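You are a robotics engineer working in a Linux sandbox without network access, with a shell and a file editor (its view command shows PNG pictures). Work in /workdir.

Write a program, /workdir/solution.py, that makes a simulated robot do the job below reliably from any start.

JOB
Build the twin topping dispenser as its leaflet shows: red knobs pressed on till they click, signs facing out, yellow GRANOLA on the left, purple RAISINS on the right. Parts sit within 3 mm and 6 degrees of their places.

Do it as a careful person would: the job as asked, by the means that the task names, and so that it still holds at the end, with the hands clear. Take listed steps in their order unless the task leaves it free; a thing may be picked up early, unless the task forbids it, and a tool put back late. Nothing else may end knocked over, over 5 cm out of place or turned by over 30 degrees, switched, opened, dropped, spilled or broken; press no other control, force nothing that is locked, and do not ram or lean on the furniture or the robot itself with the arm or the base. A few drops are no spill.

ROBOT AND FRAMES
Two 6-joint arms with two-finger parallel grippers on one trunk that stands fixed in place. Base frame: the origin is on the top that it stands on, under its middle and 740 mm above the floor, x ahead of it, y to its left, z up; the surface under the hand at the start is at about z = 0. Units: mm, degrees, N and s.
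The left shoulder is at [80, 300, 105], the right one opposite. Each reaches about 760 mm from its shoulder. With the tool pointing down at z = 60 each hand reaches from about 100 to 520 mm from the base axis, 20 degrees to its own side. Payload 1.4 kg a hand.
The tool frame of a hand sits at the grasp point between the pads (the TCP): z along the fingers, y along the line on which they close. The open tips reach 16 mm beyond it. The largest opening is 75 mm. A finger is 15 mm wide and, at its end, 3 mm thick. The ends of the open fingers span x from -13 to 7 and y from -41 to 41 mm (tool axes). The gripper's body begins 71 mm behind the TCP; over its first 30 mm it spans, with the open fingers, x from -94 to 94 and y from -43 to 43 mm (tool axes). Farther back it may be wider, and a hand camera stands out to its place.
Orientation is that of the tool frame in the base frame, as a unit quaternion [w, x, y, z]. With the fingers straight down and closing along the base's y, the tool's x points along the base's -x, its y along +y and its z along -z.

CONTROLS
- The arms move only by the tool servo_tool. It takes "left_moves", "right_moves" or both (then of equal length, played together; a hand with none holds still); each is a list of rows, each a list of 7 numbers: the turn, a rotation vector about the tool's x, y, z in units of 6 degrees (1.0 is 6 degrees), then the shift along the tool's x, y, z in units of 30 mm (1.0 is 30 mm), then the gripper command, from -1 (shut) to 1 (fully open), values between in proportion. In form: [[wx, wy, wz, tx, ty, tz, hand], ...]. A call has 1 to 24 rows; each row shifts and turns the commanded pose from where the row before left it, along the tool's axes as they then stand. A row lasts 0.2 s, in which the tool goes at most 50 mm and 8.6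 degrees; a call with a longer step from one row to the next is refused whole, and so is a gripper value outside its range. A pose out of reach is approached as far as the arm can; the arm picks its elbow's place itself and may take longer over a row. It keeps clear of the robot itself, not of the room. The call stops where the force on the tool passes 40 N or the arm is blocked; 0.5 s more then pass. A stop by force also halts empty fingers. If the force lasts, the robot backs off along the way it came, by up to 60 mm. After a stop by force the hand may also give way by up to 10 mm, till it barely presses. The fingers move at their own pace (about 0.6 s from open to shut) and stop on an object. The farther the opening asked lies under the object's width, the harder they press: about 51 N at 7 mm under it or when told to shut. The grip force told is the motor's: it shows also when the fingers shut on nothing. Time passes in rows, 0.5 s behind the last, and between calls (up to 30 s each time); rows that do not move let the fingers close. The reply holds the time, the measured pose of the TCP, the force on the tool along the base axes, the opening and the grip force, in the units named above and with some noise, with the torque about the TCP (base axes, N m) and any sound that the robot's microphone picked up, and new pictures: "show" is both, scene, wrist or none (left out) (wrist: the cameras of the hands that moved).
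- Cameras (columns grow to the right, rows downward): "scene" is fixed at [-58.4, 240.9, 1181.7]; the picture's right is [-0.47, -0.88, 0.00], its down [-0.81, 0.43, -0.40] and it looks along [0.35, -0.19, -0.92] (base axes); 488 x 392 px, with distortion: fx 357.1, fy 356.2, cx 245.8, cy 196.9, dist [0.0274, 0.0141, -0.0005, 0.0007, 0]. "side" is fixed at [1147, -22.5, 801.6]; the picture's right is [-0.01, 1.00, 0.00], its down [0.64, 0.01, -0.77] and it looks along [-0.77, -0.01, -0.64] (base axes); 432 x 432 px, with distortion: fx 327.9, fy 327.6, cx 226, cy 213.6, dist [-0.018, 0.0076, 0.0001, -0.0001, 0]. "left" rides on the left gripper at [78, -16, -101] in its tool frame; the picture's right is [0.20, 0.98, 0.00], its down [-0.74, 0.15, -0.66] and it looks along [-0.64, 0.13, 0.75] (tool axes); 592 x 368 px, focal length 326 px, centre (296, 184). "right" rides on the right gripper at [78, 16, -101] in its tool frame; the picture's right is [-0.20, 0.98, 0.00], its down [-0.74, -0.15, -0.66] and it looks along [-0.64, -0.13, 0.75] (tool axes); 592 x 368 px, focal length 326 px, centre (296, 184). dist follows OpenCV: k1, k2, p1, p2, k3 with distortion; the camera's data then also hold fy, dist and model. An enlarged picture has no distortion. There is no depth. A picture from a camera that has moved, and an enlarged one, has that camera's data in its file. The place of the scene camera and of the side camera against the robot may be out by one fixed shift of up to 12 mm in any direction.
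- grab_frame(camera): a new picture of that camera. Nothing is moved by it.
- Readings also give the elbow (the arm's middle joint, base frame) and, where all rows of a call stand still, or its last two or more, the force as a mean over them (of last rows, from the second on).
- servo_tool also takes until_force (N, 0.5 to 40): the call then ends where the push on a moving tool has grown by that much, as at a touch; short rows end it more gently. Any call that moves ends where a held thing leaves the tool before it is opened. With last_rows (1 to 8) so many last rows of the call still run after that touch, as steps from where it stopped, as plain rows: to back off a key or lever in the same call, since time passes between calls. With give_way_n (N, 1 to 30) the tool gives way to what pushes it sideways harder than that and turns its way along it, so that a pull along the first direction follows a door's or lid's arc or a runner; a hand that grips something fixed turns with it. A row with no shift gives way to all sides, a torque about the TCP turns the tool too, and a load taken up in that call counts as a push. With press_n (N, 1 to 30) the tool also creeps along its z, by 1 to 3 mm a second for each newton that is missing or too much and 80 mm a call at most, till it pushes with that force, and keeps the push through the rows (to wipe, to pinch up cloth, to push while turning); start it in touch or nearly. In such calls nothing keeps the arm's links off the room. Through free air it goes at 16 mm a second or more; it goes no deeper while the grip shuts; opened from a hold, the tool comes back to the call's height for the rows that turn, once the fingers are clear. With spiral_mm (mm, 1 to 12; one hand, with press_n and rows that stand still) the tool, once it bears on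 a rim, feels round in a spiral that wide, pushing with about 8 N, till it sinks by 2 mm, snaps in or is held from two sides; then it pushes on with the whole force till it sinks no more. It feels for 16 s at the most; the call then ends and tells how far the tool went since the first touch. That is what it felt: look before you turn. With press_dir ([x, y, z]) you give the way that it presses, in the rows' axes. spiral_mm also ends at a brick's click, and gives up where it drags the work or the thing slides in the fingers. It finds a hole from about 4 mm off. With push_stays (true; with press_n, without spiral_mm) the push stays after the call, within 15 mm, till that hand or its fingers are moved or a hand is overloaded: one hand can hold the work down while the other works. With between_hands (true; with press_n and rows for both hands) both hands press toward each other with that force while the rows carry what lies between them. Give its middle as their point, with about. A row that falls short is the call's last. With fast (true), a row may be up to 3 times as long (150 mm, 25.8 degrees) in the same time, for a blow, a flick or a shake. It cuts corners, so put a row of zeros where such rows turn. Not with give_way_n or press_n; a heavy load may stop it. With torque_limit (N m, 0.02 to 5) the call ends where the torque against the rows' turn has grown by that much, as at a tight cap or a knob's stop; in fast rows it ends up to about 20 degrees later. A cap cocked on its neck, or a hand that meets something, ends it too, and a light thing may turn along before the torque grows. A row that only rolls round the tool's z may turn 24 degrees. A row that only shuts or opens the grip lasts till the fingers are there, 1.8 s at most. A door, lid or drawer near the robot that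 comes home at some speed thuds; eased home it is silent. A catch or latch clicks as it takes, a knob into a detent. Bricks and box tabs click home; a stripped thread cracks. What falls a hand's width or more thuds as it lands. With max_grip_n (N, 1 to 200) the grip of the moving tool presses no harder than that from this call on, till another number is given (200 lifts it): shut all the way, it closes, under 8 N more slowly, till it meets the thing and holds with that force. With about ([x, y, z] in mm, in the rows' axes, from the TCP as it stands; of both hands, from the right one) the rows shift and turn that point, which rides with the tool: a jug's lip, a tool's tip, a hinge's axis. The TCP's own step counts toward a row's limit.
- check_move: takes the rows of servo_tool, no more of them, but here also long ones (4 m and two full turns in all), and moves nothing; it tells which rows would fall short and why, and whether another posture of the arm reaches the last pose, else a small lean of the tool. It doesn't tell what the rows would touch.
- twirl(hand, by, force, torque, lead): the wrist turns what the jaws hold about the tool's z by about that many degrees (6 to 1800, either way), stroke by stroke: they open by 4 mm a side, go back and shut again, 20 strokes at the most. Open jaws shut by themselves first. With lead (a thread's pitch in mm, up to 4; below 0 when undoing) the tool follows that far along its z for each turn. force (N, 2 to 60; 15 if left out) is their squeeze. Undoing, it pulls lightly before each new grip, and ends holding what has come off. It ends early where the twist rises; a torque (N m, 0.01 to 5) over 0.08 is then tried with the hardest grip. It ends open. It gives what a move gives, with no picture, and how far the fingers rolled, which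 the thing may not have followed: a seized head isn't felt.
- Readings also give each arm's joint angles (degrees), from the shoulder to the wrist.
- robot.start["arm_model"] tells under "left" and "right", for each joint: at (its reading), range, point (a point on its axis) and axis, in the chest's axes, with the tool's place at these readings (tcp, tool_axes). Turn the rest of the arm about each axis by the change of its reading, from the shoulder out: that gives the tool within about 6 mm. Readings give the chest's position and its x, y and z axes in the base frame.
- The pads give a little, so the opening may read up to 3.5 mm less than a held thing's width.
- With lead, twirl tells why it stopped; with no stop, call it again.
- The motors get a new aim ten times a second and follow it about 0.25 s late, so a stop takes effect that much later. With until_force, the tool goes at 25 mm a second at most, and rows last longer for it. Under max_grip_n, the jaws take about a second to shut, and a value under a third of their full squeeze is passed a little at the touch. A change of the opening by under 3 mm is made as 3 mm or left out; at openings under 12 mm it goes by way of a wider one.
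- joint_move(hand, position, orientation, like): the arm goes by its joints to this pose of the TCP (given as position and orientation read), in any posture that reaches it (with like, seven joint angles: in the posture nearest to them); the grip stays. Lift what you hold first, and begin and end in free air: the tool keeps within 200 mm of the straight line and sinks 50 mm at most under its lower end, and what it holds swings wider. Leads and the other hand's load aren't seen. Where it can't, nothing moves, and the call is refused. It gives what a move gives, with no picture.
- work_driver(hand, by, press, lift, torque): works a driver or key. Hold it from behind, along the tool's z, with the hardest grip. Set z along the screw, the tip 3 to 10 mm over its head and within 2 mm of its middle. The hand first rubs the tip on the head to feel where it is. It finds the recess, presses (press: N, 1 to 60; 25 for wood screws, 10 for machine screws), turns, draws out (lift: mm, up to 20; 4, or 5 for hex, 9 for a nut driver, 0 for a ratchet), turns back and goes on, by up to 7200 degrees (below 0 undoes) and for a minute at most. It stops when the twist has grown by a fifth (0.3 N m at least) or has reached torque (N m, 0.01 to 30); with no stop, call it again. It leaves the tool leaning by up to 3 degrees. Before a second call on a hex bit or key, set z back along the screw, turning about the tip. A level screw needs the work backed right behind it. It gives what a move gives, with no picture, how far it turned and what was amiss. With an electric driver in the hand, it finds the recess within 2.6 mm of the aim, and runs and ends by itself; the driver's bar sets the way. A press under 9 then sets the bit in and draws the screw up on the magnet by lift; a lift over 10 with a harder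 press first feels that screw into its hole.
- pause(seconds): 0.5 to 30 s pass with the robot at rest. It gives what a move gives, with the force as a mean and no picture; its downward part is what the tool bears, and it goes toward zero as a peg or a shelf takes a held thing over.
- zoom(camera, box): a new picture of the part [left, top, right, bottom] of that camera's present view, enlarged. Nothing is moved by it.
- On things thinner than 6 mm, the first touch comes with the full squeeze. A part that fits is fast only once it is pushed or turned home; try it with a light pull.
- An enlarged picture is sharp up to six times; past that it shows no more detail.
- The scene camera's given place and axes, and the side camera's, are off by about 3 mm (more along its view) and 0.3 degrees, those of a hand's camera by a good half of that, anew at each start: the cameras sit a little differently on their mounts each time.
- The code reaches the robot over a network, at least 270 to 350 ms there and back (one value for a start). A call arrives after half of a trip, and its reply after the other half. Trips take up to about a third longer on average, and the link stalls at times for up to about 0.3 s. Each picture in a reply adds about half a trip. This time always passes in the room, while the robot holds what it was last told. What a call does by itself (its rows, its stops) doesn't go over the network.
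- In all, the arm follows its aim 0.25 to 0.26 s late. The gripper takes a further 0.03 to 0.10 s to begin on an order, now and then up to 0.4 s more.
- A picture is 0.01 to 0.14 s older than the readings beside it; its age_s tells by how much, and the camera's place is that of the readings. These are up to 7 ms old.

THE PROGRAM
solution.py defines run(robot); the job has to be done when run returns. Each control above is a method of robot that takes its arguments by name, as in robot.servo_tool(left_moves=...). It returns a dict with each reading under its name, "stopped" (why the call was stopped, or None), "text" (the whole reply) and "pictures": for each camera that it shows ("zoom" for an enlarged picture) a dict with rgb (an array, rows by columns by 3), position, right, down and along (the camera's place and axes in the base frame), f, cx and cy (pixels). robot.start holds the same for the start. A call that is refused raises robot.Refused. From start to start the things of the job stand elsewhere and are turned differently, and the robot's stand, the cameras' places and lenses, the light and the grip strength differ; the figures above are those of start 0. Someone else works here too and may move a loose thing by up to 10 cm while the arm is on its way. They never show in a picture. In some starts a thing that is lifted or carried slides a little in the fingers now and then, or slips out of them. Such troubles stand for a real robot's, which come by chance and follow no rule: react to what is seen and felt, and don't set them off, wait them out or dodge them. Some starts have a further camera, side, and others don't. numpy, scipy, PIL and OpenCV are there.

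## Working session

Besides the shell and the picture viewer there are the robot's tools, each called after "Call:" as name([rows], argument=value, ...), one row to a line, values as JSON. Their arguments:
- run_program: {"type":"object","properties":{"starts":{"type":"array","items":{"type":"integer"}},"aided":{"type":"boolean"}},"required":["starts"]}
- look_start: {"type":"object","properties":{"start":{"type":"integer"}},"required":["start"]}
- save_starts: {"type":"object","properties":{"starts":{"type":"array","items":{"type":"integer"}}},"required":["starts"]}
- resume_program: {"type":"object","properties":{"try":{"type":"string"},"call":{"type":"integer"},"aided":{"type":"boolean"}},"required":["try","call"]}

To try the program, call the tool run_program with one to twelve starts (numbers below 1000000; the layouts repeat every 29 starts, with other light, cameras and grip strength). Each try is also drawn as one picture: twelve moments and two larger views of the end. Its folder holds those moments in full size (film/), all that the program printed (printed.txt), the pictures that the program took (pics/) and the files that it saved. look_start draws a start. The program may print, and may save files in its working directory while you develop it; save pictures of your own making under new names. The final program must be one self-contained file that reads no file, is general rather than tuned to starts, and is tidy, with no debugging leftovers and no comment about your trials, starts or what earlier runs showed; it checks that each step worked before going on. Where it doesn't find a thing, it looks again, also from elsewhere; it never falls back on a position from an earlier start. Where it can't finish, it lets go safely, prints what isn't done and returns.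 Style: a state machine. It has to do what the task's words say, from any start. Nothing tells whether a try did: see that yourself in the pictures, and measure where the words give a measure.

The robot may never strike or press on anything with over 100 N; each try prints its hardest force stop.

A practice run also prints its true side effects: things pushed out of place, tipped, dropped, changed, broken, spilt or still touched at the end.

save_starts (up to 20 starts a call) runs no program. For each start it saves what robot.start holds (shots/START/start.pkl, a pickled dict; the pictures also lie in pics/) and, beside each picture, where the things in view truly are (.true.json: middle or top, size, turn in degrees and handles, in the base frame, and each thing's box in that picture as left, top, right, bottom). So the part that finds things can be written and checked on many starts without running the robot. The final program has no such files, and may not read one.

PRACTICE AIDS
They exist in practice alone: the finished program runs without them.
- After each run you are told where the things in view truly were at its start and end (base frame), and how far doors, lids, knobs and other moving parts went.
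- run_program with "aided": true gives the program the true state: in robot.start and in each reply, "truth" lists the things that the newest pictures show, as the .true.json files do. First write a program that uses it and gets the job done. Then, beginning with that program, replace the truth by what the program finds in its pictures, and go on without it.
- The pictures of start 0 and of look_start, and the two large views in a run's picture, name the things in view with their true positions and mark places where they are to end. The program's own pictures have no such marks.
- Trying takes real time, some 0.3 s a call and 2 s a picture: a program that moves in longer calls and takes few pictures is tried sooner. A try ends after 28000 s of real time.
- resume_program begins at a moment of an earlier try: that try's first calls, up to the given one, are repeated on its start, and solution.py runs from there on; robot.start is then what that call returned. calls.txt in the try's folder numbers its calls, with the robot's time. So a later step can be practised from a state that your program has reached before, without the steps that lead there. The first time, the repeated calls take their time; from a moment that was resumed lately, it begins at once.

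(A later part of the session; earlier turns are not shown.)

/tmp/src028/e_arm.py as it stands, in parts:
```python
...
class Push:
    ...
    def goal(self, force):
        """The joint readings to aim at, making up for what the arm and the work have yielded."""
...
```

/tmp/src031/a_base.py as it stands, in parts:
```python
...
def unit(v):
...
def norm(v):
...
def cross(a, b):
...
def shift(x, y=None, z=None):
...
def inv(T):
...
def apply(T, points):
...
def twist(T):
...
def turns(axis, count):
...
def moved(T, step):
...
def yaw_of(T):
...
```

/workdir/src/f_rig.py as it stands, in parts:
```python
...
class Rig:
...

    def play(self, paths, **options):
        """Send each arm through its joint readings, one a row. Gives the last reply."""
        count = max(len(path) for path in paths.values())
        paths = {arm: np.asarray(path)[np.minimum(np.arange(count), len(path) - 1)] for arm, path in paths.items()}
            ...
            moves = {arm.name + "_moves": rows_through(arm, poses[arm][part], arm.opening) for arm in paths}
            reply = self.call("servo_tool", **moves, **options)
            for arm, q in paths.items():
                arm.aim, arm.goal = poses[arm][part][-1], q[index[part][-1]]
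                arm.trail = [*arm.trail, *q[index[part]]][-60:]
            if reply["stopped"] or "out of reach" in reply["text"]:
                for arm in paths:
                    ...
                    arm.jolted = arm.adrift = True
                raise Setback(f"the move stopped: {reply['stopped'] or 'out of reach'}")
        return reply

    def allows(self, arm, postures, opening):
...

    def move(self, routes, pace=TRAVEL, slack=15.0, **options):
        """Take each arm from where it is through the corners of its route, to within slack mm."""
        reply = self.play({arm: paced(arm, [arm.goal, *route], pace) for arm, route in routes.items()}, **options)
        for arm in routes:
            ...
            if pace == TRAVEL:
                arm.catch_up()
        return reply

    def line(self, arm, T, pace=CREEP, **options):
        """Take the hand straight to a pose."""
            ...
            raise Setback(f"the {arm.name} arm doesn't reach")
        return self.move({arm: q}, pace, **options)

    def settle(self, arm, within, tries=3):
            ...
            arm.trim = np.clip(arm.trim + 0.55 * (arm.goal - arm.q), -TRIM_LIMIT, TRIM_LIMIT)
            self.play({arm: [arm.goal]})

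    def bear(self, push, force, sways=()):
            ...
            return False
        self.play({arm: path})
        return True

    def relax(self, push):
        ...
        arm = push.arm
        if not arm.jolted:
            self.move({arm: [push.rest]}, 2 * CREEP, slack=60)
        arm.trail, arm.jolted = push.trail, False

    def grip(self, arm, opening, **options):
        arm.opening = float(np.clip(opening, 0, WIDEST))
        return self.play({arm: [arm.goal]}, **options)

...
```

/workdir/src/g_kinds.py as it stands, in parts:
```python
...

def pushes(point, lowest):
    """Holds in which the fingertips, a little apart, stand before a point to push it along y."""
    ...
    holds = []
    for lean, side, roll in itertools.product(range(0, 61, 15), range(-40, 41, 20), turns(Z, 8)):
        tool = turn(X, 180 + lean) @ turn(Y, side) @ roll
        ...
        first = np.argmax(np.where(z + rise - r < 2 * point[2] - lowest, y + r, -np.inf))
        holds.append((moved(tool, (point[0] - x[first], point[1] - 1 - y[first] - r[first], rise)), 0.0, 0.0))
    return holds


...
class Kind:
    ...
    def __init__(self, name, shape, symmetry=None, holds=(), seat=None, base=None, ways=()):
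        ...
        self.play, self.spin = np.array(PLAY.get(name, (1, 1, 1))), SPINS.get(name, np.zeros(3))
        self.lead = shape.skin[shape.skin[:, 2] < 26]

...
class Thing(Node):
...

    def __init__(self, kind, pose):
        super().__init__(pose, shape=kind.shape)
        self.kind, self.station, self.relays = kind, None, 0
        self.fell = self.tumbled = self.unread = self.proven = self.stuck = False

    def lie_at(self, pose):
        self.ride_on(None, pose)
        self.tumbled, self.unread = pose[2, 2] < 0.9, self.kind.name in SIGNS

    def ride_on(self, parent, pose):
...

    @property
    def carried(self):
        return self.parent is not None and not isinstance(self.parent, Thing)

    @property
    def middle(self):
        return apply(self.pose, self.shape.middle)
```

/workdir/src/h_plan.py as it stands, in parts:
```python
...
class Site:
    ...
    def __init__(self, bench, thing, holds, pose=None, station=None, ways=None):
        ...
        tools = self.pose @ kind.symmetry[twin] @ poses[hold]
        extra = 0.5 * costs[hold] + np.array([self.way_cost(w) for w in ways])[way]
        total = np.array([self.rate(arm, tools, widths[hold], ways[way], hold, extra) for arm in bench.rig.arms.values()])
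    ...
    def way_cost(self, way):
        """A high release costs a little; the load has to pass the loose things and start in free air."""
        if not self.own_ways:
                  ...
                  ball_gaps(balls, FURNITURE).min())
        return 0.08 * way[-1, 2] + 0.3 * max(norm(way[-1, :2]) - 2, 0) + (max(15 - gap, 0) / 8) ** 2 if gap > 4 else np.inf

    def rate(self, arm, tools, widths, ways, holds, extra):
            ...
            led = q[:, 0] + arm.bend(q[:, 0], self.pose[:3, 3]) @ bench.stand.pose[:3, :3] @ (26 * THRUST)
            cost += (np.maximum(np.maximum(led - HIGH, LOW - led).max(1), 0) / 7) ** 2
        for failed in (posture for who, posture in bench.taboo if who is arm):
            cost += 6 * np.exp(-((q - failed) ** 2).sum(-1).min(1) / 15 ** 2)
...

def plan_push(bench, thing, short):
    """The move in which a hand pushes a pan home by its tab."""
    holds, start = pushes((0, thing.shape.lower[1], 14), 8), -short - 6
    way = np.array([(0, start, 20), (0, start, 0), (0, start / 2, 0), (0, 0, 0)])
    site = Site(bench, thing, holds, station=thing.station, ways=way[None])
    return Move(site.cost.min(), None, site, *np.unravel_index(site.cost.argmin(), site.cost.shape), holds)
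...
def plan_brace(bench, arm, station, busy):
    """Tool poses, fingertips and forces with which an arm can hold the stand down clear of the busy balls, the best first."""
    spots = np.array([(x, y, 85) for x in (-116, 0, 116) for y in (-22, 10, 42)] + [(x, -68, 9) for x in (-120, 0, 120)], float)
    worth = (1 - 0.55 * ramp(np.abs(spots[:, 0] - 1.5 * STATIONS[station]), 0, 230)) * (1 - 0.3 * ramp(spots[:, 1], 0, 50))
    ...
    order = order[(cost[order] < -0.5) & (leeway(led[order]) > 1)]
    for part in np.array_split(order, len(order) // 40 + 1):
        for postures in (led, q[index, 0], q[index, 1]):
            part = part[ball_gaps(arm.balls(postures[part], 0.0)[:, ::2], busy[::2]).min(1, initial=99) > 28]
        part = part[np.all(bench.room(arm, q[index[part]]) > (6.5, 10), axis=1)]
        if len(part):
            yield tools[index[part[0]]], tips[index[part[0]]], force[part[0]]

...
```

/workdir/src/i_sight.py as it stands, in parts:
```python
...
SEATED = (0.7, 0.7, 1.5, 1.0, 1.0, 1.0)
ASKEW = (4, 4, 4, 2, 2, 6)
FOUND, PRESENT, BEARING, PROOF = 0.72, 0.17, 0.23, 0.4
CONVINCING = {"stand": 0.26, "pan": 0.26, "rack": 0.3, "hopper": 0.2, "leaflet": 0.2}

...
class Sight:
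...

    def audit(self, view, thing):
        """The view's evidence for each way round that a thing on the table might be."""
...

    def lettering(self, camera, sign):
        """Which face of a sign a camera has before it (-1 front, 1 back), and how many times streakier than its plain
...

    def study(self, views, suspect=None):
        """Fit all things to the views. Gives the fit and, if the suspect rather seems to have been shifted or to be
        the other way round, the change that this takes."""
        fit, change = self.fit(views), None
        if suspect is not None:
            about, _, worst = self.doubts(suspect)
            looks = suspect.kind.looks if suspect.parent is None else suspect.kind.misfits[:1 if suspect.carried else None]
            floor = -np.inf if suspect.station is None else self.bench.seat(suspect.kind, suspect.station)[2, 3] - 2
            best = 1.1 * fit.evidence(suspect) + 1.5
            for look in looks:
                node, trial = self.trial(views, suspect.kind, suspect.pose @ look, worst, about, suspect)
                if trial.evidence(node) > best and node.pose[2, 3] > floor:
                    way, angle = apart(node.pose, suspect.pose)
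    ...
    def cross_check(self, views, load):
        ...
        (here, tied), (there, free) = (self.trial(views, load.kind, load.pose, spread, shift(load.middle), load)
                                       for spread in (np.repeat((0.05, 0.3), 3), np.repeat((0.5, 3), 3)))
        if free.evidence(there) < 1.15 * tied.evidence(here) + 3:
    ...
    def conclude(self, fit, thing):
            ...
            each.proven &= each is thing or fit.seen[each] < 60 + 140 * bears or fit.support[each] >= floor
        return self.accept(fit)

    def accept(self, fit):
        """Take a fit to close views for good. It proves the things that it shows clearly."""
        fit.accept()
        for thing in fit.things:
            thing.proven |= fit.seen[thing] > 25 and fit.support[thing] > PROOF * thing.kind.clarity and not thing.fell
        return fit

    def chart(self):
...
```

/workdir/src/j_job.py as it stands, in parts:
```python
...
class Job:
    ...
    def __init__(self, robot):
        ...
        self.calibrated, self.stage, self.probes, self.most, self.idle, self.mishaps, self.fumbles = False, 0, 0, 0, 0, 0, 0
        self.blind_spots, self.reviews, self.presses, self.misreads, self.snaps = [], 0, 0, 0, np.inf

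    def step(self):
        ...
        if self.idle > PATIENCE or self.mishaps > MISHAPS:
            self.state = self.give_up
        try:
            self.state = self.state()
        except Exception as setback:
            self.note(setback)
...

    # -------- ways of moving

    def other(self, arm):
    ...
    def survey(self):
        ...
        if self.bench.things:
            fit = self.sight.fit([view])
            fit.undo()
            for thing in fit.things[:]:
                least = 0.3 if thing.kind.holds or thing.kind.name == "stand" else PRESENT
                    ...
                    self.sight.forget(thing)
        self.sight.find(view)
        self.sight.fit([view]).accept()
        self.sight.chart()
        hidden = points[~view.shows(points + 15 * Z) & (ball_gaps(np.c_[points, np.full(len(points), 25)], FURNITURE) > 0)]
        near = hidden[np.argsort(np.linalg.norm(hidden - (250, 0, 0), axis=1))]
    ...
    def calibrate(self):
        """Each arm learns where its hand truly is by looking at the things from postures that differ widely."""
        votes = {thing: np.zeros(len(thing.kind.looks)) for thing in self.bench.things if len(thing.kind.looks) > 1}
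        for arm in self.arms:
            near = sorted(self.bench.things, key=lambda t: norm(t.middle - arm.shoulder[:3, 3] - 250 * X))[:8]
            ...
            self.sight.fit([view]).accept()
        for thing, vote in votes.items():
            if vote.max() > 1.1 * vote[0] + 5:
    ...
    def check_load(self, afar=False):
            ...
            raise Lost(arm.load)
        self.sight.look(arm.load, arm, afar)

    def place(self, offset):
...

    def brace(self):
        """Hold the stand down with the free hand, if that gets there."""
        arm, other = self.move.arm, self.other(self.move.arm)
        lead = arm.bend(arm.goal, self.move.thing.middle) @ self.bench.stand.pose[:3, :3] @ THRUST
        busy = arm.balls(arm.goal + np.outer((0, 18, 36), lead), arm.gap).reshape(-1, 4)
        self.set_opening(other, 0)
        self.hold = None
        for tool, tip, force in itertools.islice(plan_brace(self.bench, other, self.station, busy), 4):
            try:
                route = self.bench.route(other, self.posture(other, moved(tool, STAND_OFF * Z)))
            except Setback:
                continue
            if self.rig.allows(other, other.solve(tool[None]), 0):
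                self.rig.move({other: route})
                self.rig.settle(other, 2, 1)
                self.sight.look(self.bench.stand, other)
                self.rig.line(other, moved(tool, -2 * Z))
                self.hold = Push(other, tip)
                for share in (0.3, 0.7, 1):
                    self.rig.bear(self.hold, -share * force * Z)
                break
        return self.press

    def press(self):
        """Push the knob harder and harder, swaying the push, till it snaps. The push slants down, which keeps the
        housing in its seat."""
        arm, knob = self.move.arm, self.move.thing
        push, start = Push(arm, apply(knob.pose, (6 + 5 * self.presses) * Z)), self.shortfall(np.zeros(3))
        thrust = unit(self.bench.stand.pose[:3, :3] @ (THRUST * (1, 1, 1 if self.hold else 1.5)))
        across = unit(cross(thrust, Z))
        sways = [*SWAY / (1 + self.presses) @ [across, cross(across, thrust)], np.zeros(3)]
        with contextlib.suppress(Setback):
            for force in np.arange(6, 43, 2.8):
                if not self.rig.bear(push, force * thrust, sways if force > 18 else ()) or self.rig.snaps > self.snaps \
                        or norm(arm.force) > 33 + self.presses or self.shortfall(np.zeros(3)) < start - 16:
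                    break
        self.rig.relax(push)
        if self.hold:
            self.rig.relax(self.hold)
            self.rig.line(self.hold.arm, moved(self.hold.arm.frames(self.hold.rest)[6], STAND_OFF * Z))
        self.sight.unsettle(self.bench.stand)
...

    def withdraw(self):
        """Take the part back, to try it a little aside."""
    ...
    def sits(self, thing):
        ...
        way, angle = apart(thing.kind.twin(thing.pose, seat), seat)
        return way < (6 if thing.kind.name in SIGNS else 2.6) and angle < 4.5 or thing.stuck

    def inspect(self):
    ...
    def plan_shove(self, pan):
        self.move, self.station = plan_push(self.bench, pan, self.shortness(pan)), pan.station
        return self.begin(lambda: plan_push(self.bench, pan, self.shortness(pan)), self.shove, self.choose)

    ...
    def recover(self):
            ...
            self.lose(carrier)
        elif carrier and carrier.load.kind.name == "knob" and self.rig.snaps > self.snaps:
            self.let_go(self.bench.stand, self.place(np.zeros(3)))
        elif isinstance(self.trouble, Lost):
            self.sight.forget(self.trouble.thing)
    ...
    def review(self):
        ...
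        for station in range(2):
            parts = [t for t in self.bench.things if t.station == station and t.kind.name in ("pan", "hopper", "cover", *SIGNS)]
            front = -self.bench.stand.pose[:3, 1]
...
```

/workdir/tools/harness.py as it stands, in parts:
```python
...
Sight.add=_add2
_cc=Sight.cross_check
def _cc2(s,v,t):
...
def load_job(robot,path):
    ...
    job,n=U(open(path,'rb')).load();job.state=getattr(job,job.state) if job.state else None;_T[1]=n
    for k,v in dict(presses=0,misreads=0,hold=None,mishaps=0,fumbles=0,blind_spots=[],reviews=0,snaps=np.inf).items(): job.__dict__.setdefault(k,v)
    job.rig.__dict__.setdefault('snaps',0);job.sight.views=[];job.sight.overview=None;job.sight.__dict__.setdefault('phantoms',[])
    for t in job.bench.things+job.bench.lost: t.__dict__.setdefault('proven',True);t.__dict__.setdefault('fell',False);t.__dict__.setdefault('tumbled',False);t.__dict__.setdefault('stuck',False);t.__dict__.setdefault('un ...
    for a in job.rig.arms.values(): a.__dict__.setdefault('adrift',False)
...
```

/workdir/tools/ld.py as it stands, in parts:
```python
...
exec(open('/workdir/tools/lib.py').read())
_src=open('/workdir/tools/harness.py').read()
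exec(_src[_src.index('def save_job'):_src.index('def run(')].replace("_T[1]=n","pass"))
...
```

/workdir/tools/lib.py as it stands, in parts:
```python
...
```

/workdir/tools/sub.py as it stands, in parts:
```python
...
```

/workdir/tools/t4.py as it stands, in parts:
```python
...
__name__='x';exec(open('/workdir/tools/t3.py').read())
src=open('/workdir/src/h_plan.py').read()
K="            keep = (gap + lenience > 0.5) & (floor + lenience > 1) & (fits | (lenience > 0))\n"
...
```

```bash
cd /workdir && cp -r src /tmp/src035 && python - <<'E'
exec(open('/workdir/tools/sub.py').read())
# votes
sub('g',"""        self.kind, self.station, self.relays = kind, None, 0
""","""        self.kind, self.station, self.relays, self.votes = kind, None, 0, 0
""")
sub('g',"""        self.tumbled, self.unread = pose[2, 2] < 0.9, self.kind.name in SIGNS
""","""        self.tumbled, self.unread, self.votes = pose[2, 2] < 0.9, self.kind.name in SIGNS, 0
""")
sub('i','''    def audit(self, view, thing):''','''    def audit(self, views, thing):
        """Add the views' evidence for each way round that a loose thing might be to what earlier ones gave,
        and turn it if another way leads."""
        looks = thing.kind.looks
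        if len(looks) == 1 or thing.station is not None or any(t.parent is thing for t in self.bench.things):
            return
        spread = PINNED if thing.kind.holds else ON_TABLE
        trials = [self.trial(views, thing.kind, thing.pose @ look, spread, shift(thing.middle), thing) for look in looks]
        votes = thing.votes + np.array([fit.evidence(node) for node, fit in trials])
        best = votes.argmax() if votes.max() > votes[0] + 6 else 0
        thing.votes = np.roll(votes, -best)
        if best:
            thing.pose = trials[best][0].pose
            self.unsettle(thing)

''','    def lettering(')
sub('i',"ASKEW = (4, 4, 4, 2, 2, 6)\n","ASKEW = (4, 4, 4, 2, 2, 6)\nPINNED = (0.05, 0.05, 0.05, 0.3, 0.3, 0.3)\n")
sub('i',"for spread in (np.repeat((0.05, 0.3), 3), np.repeat((0.5, 3), 3)))","for spread in (PINNED, np.multiply(PINNED, 10)))")
sub('i','''        """Fit all things to the views. Gives the fit and, if the suspect rather seems to have been shifted or to be
        the other way round, the change that this takes."""
''','''        """Fit all things to the views. Gives the fit and, if the suspect rather seems to have been shifted, the
        change that this takes."""
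''')
sub('i',"""            looks = suspect.kind.looks if suspect.parent is None else suspect.kind.misfits[:1 if suspect.carried else None]
""","")
sub('i',"""            for look in looks:
                node, trial = self.trial(views, suspect.kind, suspect.pose @ look, worst, about, suspect)
""","""            for misfit in suspect.kind.misfits[:None if isinstance(suspect.parent, Thing) else 1]:
                node, trial = self.trial(views, suspect.kind, suspect.pose @ misfit, worst, about, suspect)
""")
sub('i',"""        fit, change = self.fit(views), None
        if suspect is not None:""","""        fit, change = self.follow_stand(self.fit(views)), None
        if suspect is not None:""")
sub('i','''    def study(self, views''','''    def follow_stand(self, fit):
        """A push may have slid the stand. Gives the fit, or a new one with the stand where it is found nearby."""
        for stand in self.bench.all("stand"):
            if fit.seen[stand] > 60 and fit.support[stand] < 0.33:
                fit.undo()
                views = sorted(fit.views, key=lambda view: -len(visible_edges(view, stand, self.hiders(), 8)))
                node, trial = self.trial(views, stand.kind, stand.pose, SHIFTED, shift(stand.pose[:3, 3]), stand)
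                if trial.support[node] > fit.support[stand] + 0.12:
                    stand.pose = node.pose
                    self.unsettle(stand)
                return self.fit(fit.views)
        return fit

    def study(self, views''')
sub('i',"""        return self.accept(fit)

    def accept""","""        self.accept(fit)
        self.audit(fit.views, thing)
        return fit

    def accept""")
sub('i',"""PROOF * thing.kind.clarity and not thing.fell
        return fit
""","""PROOF * thing.kind.clarity and not thing.fell
""")
sub('j',"""        votes = {thing: np.zeros(len(thing.kind.looks)) for thing in self.bench.things if len(thing.kind.looks) > 1}
""","")
sub('j',"""                    self.sight.find(view)
                    for thing in votes:
                        votes[thing] += self.sight.audit(view, thing) if fit.seen[thing] > 15 else 0
""","""                    for thing in [t for t in fit.things if fit.seen[t] > 15]:
                        self.sight.audit([view], thing)
                    self.sight.find(view)
""")
sub('j',"        for thing, vote in votes.items():","","        self.sight.chart()")
sub('j',"""            fit = self.sight.fit([view])
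            fit.undo()
            for thing in fit.things[:]:""","""            fit = self.sight.follow_stand(self.sight.fit([view]))
            fit.undo()
            for thing in fit.things[:]:""")
sub('j',"""        self.sight.look(arm.load, arm, afar)
""","""        before = arm.load.local
        self.sight.look(arm.load, arm, afar)
        if apart(before, arm.load.local)[1] > 60:
            raise Setback(f"the {arm.load.kind.name} is held the other way round")
""")
# signs
sub('j',"""        return way < (6 if thing.kind.name in SIGNS else 2.6) and angle < 4.5 or thing.stuck
""","""        return thing.stuck or (way < 7 and angle < 9 if thing.kind.name in SIGNS else way < 2.6 and angle < 4.5)
""")
sub('j','''in ("pan", "hopper", "cover", *SIGNS)]''','''in ("pan", "hopper", "cover")]''')
# pushes
sub('f',"""    def play(self, paths, **options):
        \"\"\"Send each arm through its joint readings, one a row. Gives the last reply.\"\"\"
""","""    def play(self, paths, pushing=False):
        \"\"\"Send each arm through its joint readings, one a row. Under a push the command lies far from the hand, so it
        is kept when a row falls a little short.\"\"\"
""")
sub('f',"""            reply = self.call("servo_tool", **moves, **options)
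            for arm, q in paths.items():
""","""            reply = self.call("servo_tool", **moves)
            short = "out of reach" in reply["text"]
            for arm, q in paths.items():
                arm.adrift |= short
""")
sub('f',"""            if reply["stopped"] or "out of reach" in reply["text"]:""","""            if reply["stopped"] or short and not pushing:""")
sub('f',"""'out of reach'}")
        return reply
""","""'out of reach'}")
""")
sub('f',"""slack=15.0, **options):""","""slack=15.0):""")
sub('f',"""        reply = self.play({arm: paced(arm, [arm.goal, *route], pace) for arm, route in routes.items()}, **options)""","""        self.play({arm: paced(arm, [arm.goal, *route], pace) for arm, route in routes.items()})""")
sub('f',"""                arm.catch_up()
        return reply
""","""                arm.catch_up()
""")
sub('f',"def line(self, arm, T, pace=CREEP, **options):","def line(self, arm, T, pace=CREEP):")
sub('f',"        return self.move({arm: q}, pace, **options)","        self.move({arm: q}, pace)")
sub('f',"""        self.play({arm: path})
        return True""","""        self.play({arm: path}, pushing=True)
        return True""")
sub('f',"""        if not arm.jolted:
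            self.move({arm: [push.rest]}, 2 * CREEP, slack=60)
""","""        if not arm.jolted:
            with contextlib.suppress(Setback):
                self.play({arm: paced(arm, [arm.goal, push.rest], 2 * CREEP)}, pushing=True)
""")
sub('f',"""    def grip(self, arm, opening, **options):""","""    def grip(self, arm, opening):""")
sub('f',"        return self.play({arm: [arm.goal]}, **options)","        self.play({arm: [arm.goal]})")
sub('j','''    def brace(self):''','''    def brace(self):
        """Hold the stand down with the free hand, if that gets there."""
        arm, other = self.move.arm, self.other(self.move.arm)
        lead = arm.bend(arm.goal, self.move.thing.middle) @ self.bench.stand.pose[:3, :3] @ THRUST
        busy = arm.balls(arm.goal + np.outer((0, 18, 36), lead), arm.gap).reshape(-1, 4)
        self.set_opening(other, 0)
        self.hold, self.weight = None, 0
        for tool, tip, force in itertools.islice(plan_brace(self.bench, other, self.station, busy), 6):
            q = other.solve(tool)
            if not self.rig.allows(other, np.array([q, q - force * other.bend(q, tip)[:, 2]]), 0):
                continue
            try:
                route = self.bench.route(other, self.posture(other, moved(tool, STAND_OFF * Z)))
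            except Setback:
                continue
            self.rig.move({other: route})
            self.rig.settle(other, 2, 1)
            self.sight.look(self.bench.stand, other)
            self.rig.line(other, moved(tool, -2 * Z))
            self.hold = Push(other, tip)
            for share in (0.3, 0.7, 1):
                self.weight = share * force if self.rig.bear(self.hold, -share * force * Z) else self.weight
            break
        return self.press

    def press(self):
        """Push the knob harder and harder, swaying the push, till it snaps. The push slants down, which keeps the
        housing in its seat, and more so if nothing holds the stand; it is flattened where the robot won't go so low."""
        arm, knob, axes = self.move.arm, self.move.thing, self.bench.stand.pose[:3, :3]
        push, start = Push(arm, apply(knob.pose, (6 + 5 * self.presses) * Z)), self.shortfall(np.zeros(3))
        thrusts = [unit(axes @ (THRUST * (1, 1, slant))) for slant in (1.5, 1.2, 1, 0.85)[2 * (self.weight > 10):]]
        sways = [*SWAY / (1 + self.presses) @ [axes[:, 0], cross(axes[:, 0], thrusts[0])], np.zeros(3)]
        with contextlib.suppress(Setback):
            for force in np.arange(6, 43, 2.8):
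                if not any(self.rig.bear(push, force * thrust, sways if force > 18 else ()) for thrust in thrusts) \\
                        or self.snapped or norm(arm.force) > 33 + self.presses or self.shortfall(np.zeros(3)) < start - 16:
                    break
        self.rig.relax(push)
        if self.hold:
            self.rig.relax(self.hold)
            self.rig.line(self.hold.arm, moved(self.hold.arm.frames(self.hold.rest)[6], STAND_OFF * Z))
        self.sight.unsettle(self.bench.stand)
        if self.snapped:
            return self.leave_knob
        self.presses += 1
        self.check_load(afar=True)
        if self.presses < 3:
            self.rig.line(arm, self.tool_at(self.move.way[-1]), 6)
            self.rig.settle(arm, 1.2, 3)
            return self.brace
        self.probes = len(PROBES) - 1
        return self.withdraw

    def leave_knob(self):
        """A knob that has snapped is never taken again, for its wheel would come with it."""
        with contextlib.suppress(Setback):
            self.sight.look(self.move.thing, self.move.arm, afar=True)
            self.rig.line(self.move.arm, self.tool_at(np.zeros(3)))
        self.let_go(self.bench.stand, self.place(np.zeros(3)))
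        return self.choose

''','    def withdraw(self):')
sub('j',"""        elif carrier and carrier.load.kind.name == "knob" and self.rig.snaps > self.snaps:
            self.let_go(self.bench.stand, self.place(np.zeros(3)))
""","""        elif self.snapped:
            return self.leave_knob
""")
sub('j',"""            self.state = self.give_up
        try:""","""            self.state = self.give_up
        if self.snapped and self.state != self.recover:
            self.state = self.leave_knob
        try:""")
sub('j',"""    # -------- ways of moving
""","""    @property
    def snapped(self):
        return bool(self.carrier) and self.carrier.load.kind.name == "knob" and self.rig.snaps > self.snaps

    # -------- ways of moving
""")
sub('j',"self.blind_spots, self.reviews, self.presses, self.misreads, self.snaps = [], 0, 0, 0, np.inf","self.blind_spots, self.reviews, self.presses, self.weight, self.misreads, self.snaps = [], 0, 0, 0, 0, np.inf")
sub('h',"""        part = part[np.all(bench.room(arm, q[index[part]]) > (6.5, 10), axis=1)]
""","""        part = part[np.all(bench.room(arm, q[index[part]]) > (6.5, 10), axis=1)]
        part = part[bench.body_gaps(arm, arm.balls(led[part], 0.0)) > 0]
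""")
sub('h',"""            cost += (np.maximum(np.maximum(led - HIGH, LOW - led).max(1), 0) / 7) ** 2
""","""            cost += (np.maximum(np.maximum(led - HIGH, LOW - led).max(1), 0) / 7) ** 2 \\
                + 5 * ramp(-bench.body_gaps(arm, arm.balls(led, 0.0)), -15, 20)
""")
sub('h',"""        extra = 0.5 * costs[hold]""","""        self.shoving = plan_push(bench, thing, station, 17).cost if self.own_ways and kind.name == "pan" else 0
        extra = 0.5 * costs[hold]""")
sub('h','''"""A high release costs a little; the load has to pass the loose things and start in free air."""''','''"""A high release costs a little and a short one a push; the load has to pass the loose things and start in free air."""''')
sub('h',"""        return 0.08 * way[-1, 2] + 0.3 * max(norm(way[-1, :2]) - 2, 0) + (max""","""        push = 4 + min(self.shoving, 60) if norm(way[-1, :2]) > 8 else 0
        return 0.08 * way[-1, 2] + push + (max""")
sub('h',"def plan_push(bench, thing, short):","def plan_push(bench, thing, station, short):")
sub('h',"station=thing.station, ways=way[None])","station=station, ways=way[None])")
sub('j',"""        self.move, self.station = plan_push(self.bench, pan, self.shortness(pan)), pan.station
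        return self.begin(lambda: plan_push(self.bench, pan, self.shortness(pan)), self.shove, self.choose)""","""        def plan():
            return plan_push(self.bench, pan, pan.station, self.shortness(pan))

        self.move, self.station = plan(), pan.station
        return self.begin(plan, self.shove, self.choose)""")
sub('tools/harness.py',"dict(presses=0,","dict(weight=0,presses=0,")
sub('tools/harness.py',"t.__dict__.setdefault('proven',True);","t.__dict__.setdefault('proven',True);t.__dict__.setdefault('votes',0);")
sub('tools/harness.py',"_cc=Sight.cross_check","""_au=Sight.audit
def _au2(s,v,t):
    p=t.pose;_au(s,v,t)
    if apart(p,t.pose)[1]>45 or apart(p,t.pose)[0]>45: log('PRINT TURNED',t.kind.name,t.middle,t.votes-t.votes[0])
Sight.audit=_au2
_fs=Sight.follow_stand
def _fs2(s,fit):
    p=[t.pose for t in s.bench.all('stand')];r=_fs(s,fit)
    if r is not fit: log('  FOLLOW','%.2f>%.2f'%(fit.support[s.bench.stand],r.support[s.bench.stand]),apart(p[0],s.bench.stand.pose))
    return r
Sight.follow_stand=_fs2
_cc=Sight.cross_check""")
E
grep -n "options\|self.accept(\|sight.accept(" src/*.py | cut -c1-160; python tools/lk.py 035_start41 3 0.8 130
cat > /tmp/d2.py <<'E'
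exec(open('/workdir/tools/ld.py').read())
job=load('/workdir/runs/035_start59/job696.pkl');b=job.bench
arm, other = job.move.arm, job.other(job.move.arm)
lead = arm.bend(arm.goal, job.move.thing.middle) @ b.stand.pose[:3, :3] @ THRUST
busy = arm.balls(arm.goal + np.outer((0, 18, 36), lead), arm.gap).reshape(-1, 4)
other.opening=0
print(arm.goal.round(),other.goal.round())
for tool,tip,f in itertools.islice(plan_brace(b,other,job.station,busy),6):
    try: r=b.route(other,job.posture(other,moved(tool,28*Z)));r='ok'
    except Setback as e: r=e
    print(tip.round(),f,other.solve(tool).round(),r)
import glob
fs=sorted(glob.glob('/workdir/runs/035_start36/job*.pkl'),key=lambda f:int(f.split('job')[-1][:-4]) if f[-5].isdigit() else 1e9)
job=load(fs[4]);b=job.bench;print(fs[4],job.state.__name__,b.stand.pose[:3,3])
for t in b.all('pan'):
    for st in (0,1):
        t0=time.time();m=plan_move(b,t,st);print(st,m.cost,m.target.station,m.way[-1],plan_push(b,t,st,17).cost,time.time()-t0)
for st in(0,1):
    s=Site(b,t,t.kind.holds,station=st);k=np.argsort(s.cost.ravel())[:5];print([(round(s.cost.ravel()[i],1),int(s.way.ravel()[i]),t.kind.holds[i%len(t.kind.holds)][0][:3,3].round().tolist()) for i in k])
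E
python /tmp/d2.py
```

```text
src/h_plan.py:493:    options = []
src/h_plan.py:501:                options.append((eased + move.cost + 2 * RELAY_COST, move))
src/h_plan.py:502:    total, move = min(options, key=lambda pair: pair[0], default=(np.inf, None))
src/i_sight.py:323:        self.accept(fit)
src/j_job.py:127:        options = [(*self.bench.vantage(arm, points, near, far, liking), arm) for arm in self.arms if arm.load is None]
src/j_job.py:128:        cost, q, arm = min(options, key=lambda option: option[0])
src/j_job.py:176:        self.sight.accept(self.sight.fit([view]))
src/j_job.py:232:                    self.sight.accept(fit)
130 knob [-0.13 -0.16 -0.2   0.16  0.    0.22] 98 0.51
[-79.  28.  98. -20.   7.  47.] [-135.   12.   35.   10.    0.    0.]
/workdir/runs/035_start36/job64.pkl choose [167.61 -53.19  -0.  ]
0 76.67657107962759 None [0. 0. 0.] inf 1.8530261516571045
1 16.53892195853895 None [0. 0. 0.] 0.3708898518056509 1.855696439743042
0 74.24600427176283 None [0. 0. 0.] inf 1.7691736221313477
1 15.388255587830145 None [0. 0. 0.] 0.3708898518056509 1.7572929859161377
[(np.float64(66.9), 11, [-22.0, -53.0, 23.0]), (np.float64(inf), 0, [14.0, -53.0, 12.0]), (np.float64(inf), 0, [14.0, -53.0, 10.0]), (np.float64(inf), 0, [15.0, -53.0, 9.0]), (np.float64(inf), 0, [16.0, -53.0, 7.0])]
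[(np.float64(8.6), 3, [-39.0, -33.0, 24.0]), (np.float64(9.6), 2, [39.0, -35.0, 24.0]), (np.float64(31.5), 3, [0.0, -67.0, 26.0]), (np.float64(inf), 0, [14.0, -53.0, 12.0]), (np.float64(inf), 0, [14.0, -53.0, 10.0])]
```

```bash
cd /workdir && python - <<'E'
exec(open('/workdir/tools/sub.py').read())
sub('g',"range(-40, 41, 20), turns(Z, 8)):","range(-60, 61, 20), turns(Z, 8)):")
sub('h',"""    holds, start = pushes((0, thing.shape.lower[1], 14), 8), -short - 6
""","""    holds, start = thing.kind.pushes, -short - 6
""")
sub('h','pushes a pan home by its tab.','pushes a pan home.')
sub('g',"def pushes(point, lowest):","def pushes(point, lowest, cost):")
sub('g',"rise)), 0.0, 0.0))","rise)), 0.0, cost))")
sub('g',"""        self.lead = shape.skin""","""        self.pushes = [] if name != "pan" else pushes((0, shape.lower[1], 14), 8, 0) \\
            + [h for x in (-28, 28) for h in pushes((x, -54.4, 14), 8, 4)]
        self.lead = shape.skin""")
E
cat > /tmp/d2.py <<'E'
exec(open('/workdir/tools/ld.py').read())
job=load('/workdir/runs/035_start59/job696.pkl');bench=b=job.bench
A, arm = job.move.arm, job.other(job.move.arm);station=job.station
lead = A.bend(A.goal, job.move.thing.middle) @ b.stand.pose[:3, :3] @ THRUST
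busy = A.balls(A.goal + np.outer((0, 18, 36), lead), A.gap).reshape(-1, 4)
arm.opening=0
import inspect
src=open('/workdir/src/h_plan.py').read();src=src[src.index('    spots = np.array([(x, y, 85)'):src.index('    for part in np.array_split')]
import textwrap;exec(textwrap.dedent(src))
print(len(index),len(order))
g=np.min([ball_gaps(arm.balls(p[order],0.)[:,::2],busy[::2]).min(1) for p in (led,q[index,0],q[index,1])],0)
r=b.room(arm,q[index[order]]);bg=b.body_gaps(arm,arm.balls(led[order],0.))
print((g>28).sum(),np.sort(g)[-5:],(r>(6.5,10)).all(1).sum(),(bg>0).sum())
k=np.argsort(-g)[:5];print(g[k],r[k],bg[k],spots[spot[index[order[k]]]],q[index[order[k]],0].round())
B=arm.balls(q[index[order[k[0]]],0],0.);gg=ball_gaps(B,busy);print(gg.argmin(),len(B),B[gg.argmin()],busy[ball_gaps(busy,B).argmin()],ball_gaps(busy,B).argmin()//len(B))
job=load('/workdir/runs/035_start36/job64.pkl');b=job.bench
for t in b.all('pan')[:1]:
    for st in (0,1):
        t0=time.time();m=plan_push(b,t,st,17);print(st,m.cost,m.hold[:3,3],m.hold[:3,2],m.arm.name,time.time()-t0)
E
python /tmp/d2.py; python - <<'E'
exec(open('/workdir/tools/ld.py').read())
job,views,sus=load_look('035_start41',130);s=job.sight;p=job.bench.stand.pose
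f=s.fit(views);print(f.support[job.bench.stand]);f=s.follow_stand(f);print(f.support[job.bench.stand],twist(inv(p)@job.bench.stand.pose))
E
```

```text
5924 5760
0 [8.3  8.5  8.69 9.64 9.79] 502 4842
[9.79 9.64 8.69 8.5  8.3 ] [[ -1.78  -1.19]
 [  8.4    9.41]
 [  4.65   4.46]
 [-15.85  -4.93]
 [-33.15 -24.75]] [ 28.62 -11.95  31.74 -10.14 -43.7 ] [[116.  42.  85.]
 [116.  42.  85.]
 [116.  42.  85.]
 [116.  42.  85.]
 [116.  42.  85.]] [[ -92.  -23.  141.   79.   38.   30.]
 [ -92.  -19.  136.   79.   39.    1.]
 [ -87.  -27.  137.   79.   29.   39.]
 [ -85.  -20.  134.   78.   40.  -22.]
 [-105.  -24.  143.   78.   52.  -26.]]
85 100 [  65.87 -302.51  142.24   44.  ] [ 103.08 -261.79  121.26   12.  ] 2
0 inf [ -4.86 -86.7   21.33] [-0.87 -0.   -0.5 ] left 0.07100558280944824
1 0.3708898518056509 [  4.41 -90.21  25.25] [-0.34  0.24 -0.91] right 0.07105875015258789
0.14980529927509448
0.14980529927509448 [ 0.    0.05  3.67  3.71  1.09 -0.  ]
```

```bash
cd /workdir && cat > /tmp/d3.py <<'E'
exec(open('/workdir/tools/ld.py').read())
job,views,sus=load_look('035_start41',130);s=job.sight;stand=job.bench.stand;p=stand.pose
print(p[:3,3],yaw_of(p))
for k,v in enumerate(views):
    for vs in ([v],[v]+[w for w in views if w is not v]):
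        n,f=s.trial(vs,stand.kind,p,SHIFTED,shift(p[:3,3]),stand)
        print(k,len(visible_edges(v,stand,s.hiders(),8)),f.seen[n],round(f.support[n],2),(n.pose[:3,3]-p[:3,3]).round(1),round(yaw_of(n.pose),1))
E
python /tmp/d3.py; python tools/lk.py 035_start41 3 0.8 130b
```

```text
[222.34  84.99   0.19] -17.133117548213555
0 230 238 0.42 [ 2.8  7.4 -0. ] -12.5
0 230 523 0.34 [ 2.7  7.6 -0. ] -12.2
1 100 34 0.81 [ 3.5  7.5 -0. ] -12.2
1 100 524 0.34 [ 2.7  7.6 -0. ] -12.3
2 236 247 0.2 [ 4.5  0.1 -0. ] -7.0
2 236 540 0.17 [4.7 1.3 0. ] -6.7
```

View /workdir/v/a.png

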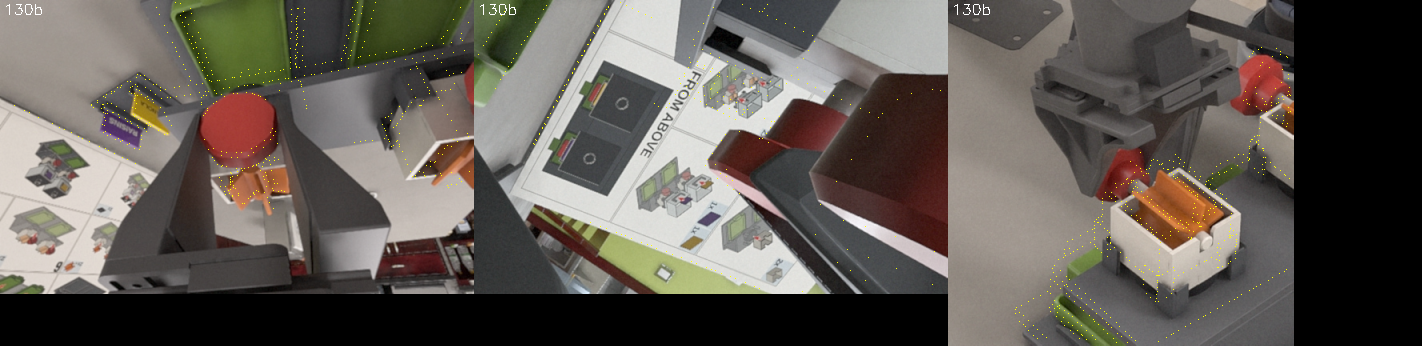

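```bash
cd /workdir && ls && wc -l src/*.py
```

```text
__pycache__
old
pics
runs
shots
solution.py
src
start0
tools
v
   125 src/a_base.py
   168 src/b_shape.py
   134 src/c_models.py
   346 src/d_vision.py
   229 src/e_arm.py
   225 src/f_rig.py
   159 src/g_kinds.py
   503 src/h_plan.py
   334 src/i_sight.py
   721 src/j_job.py
  2944 total
```

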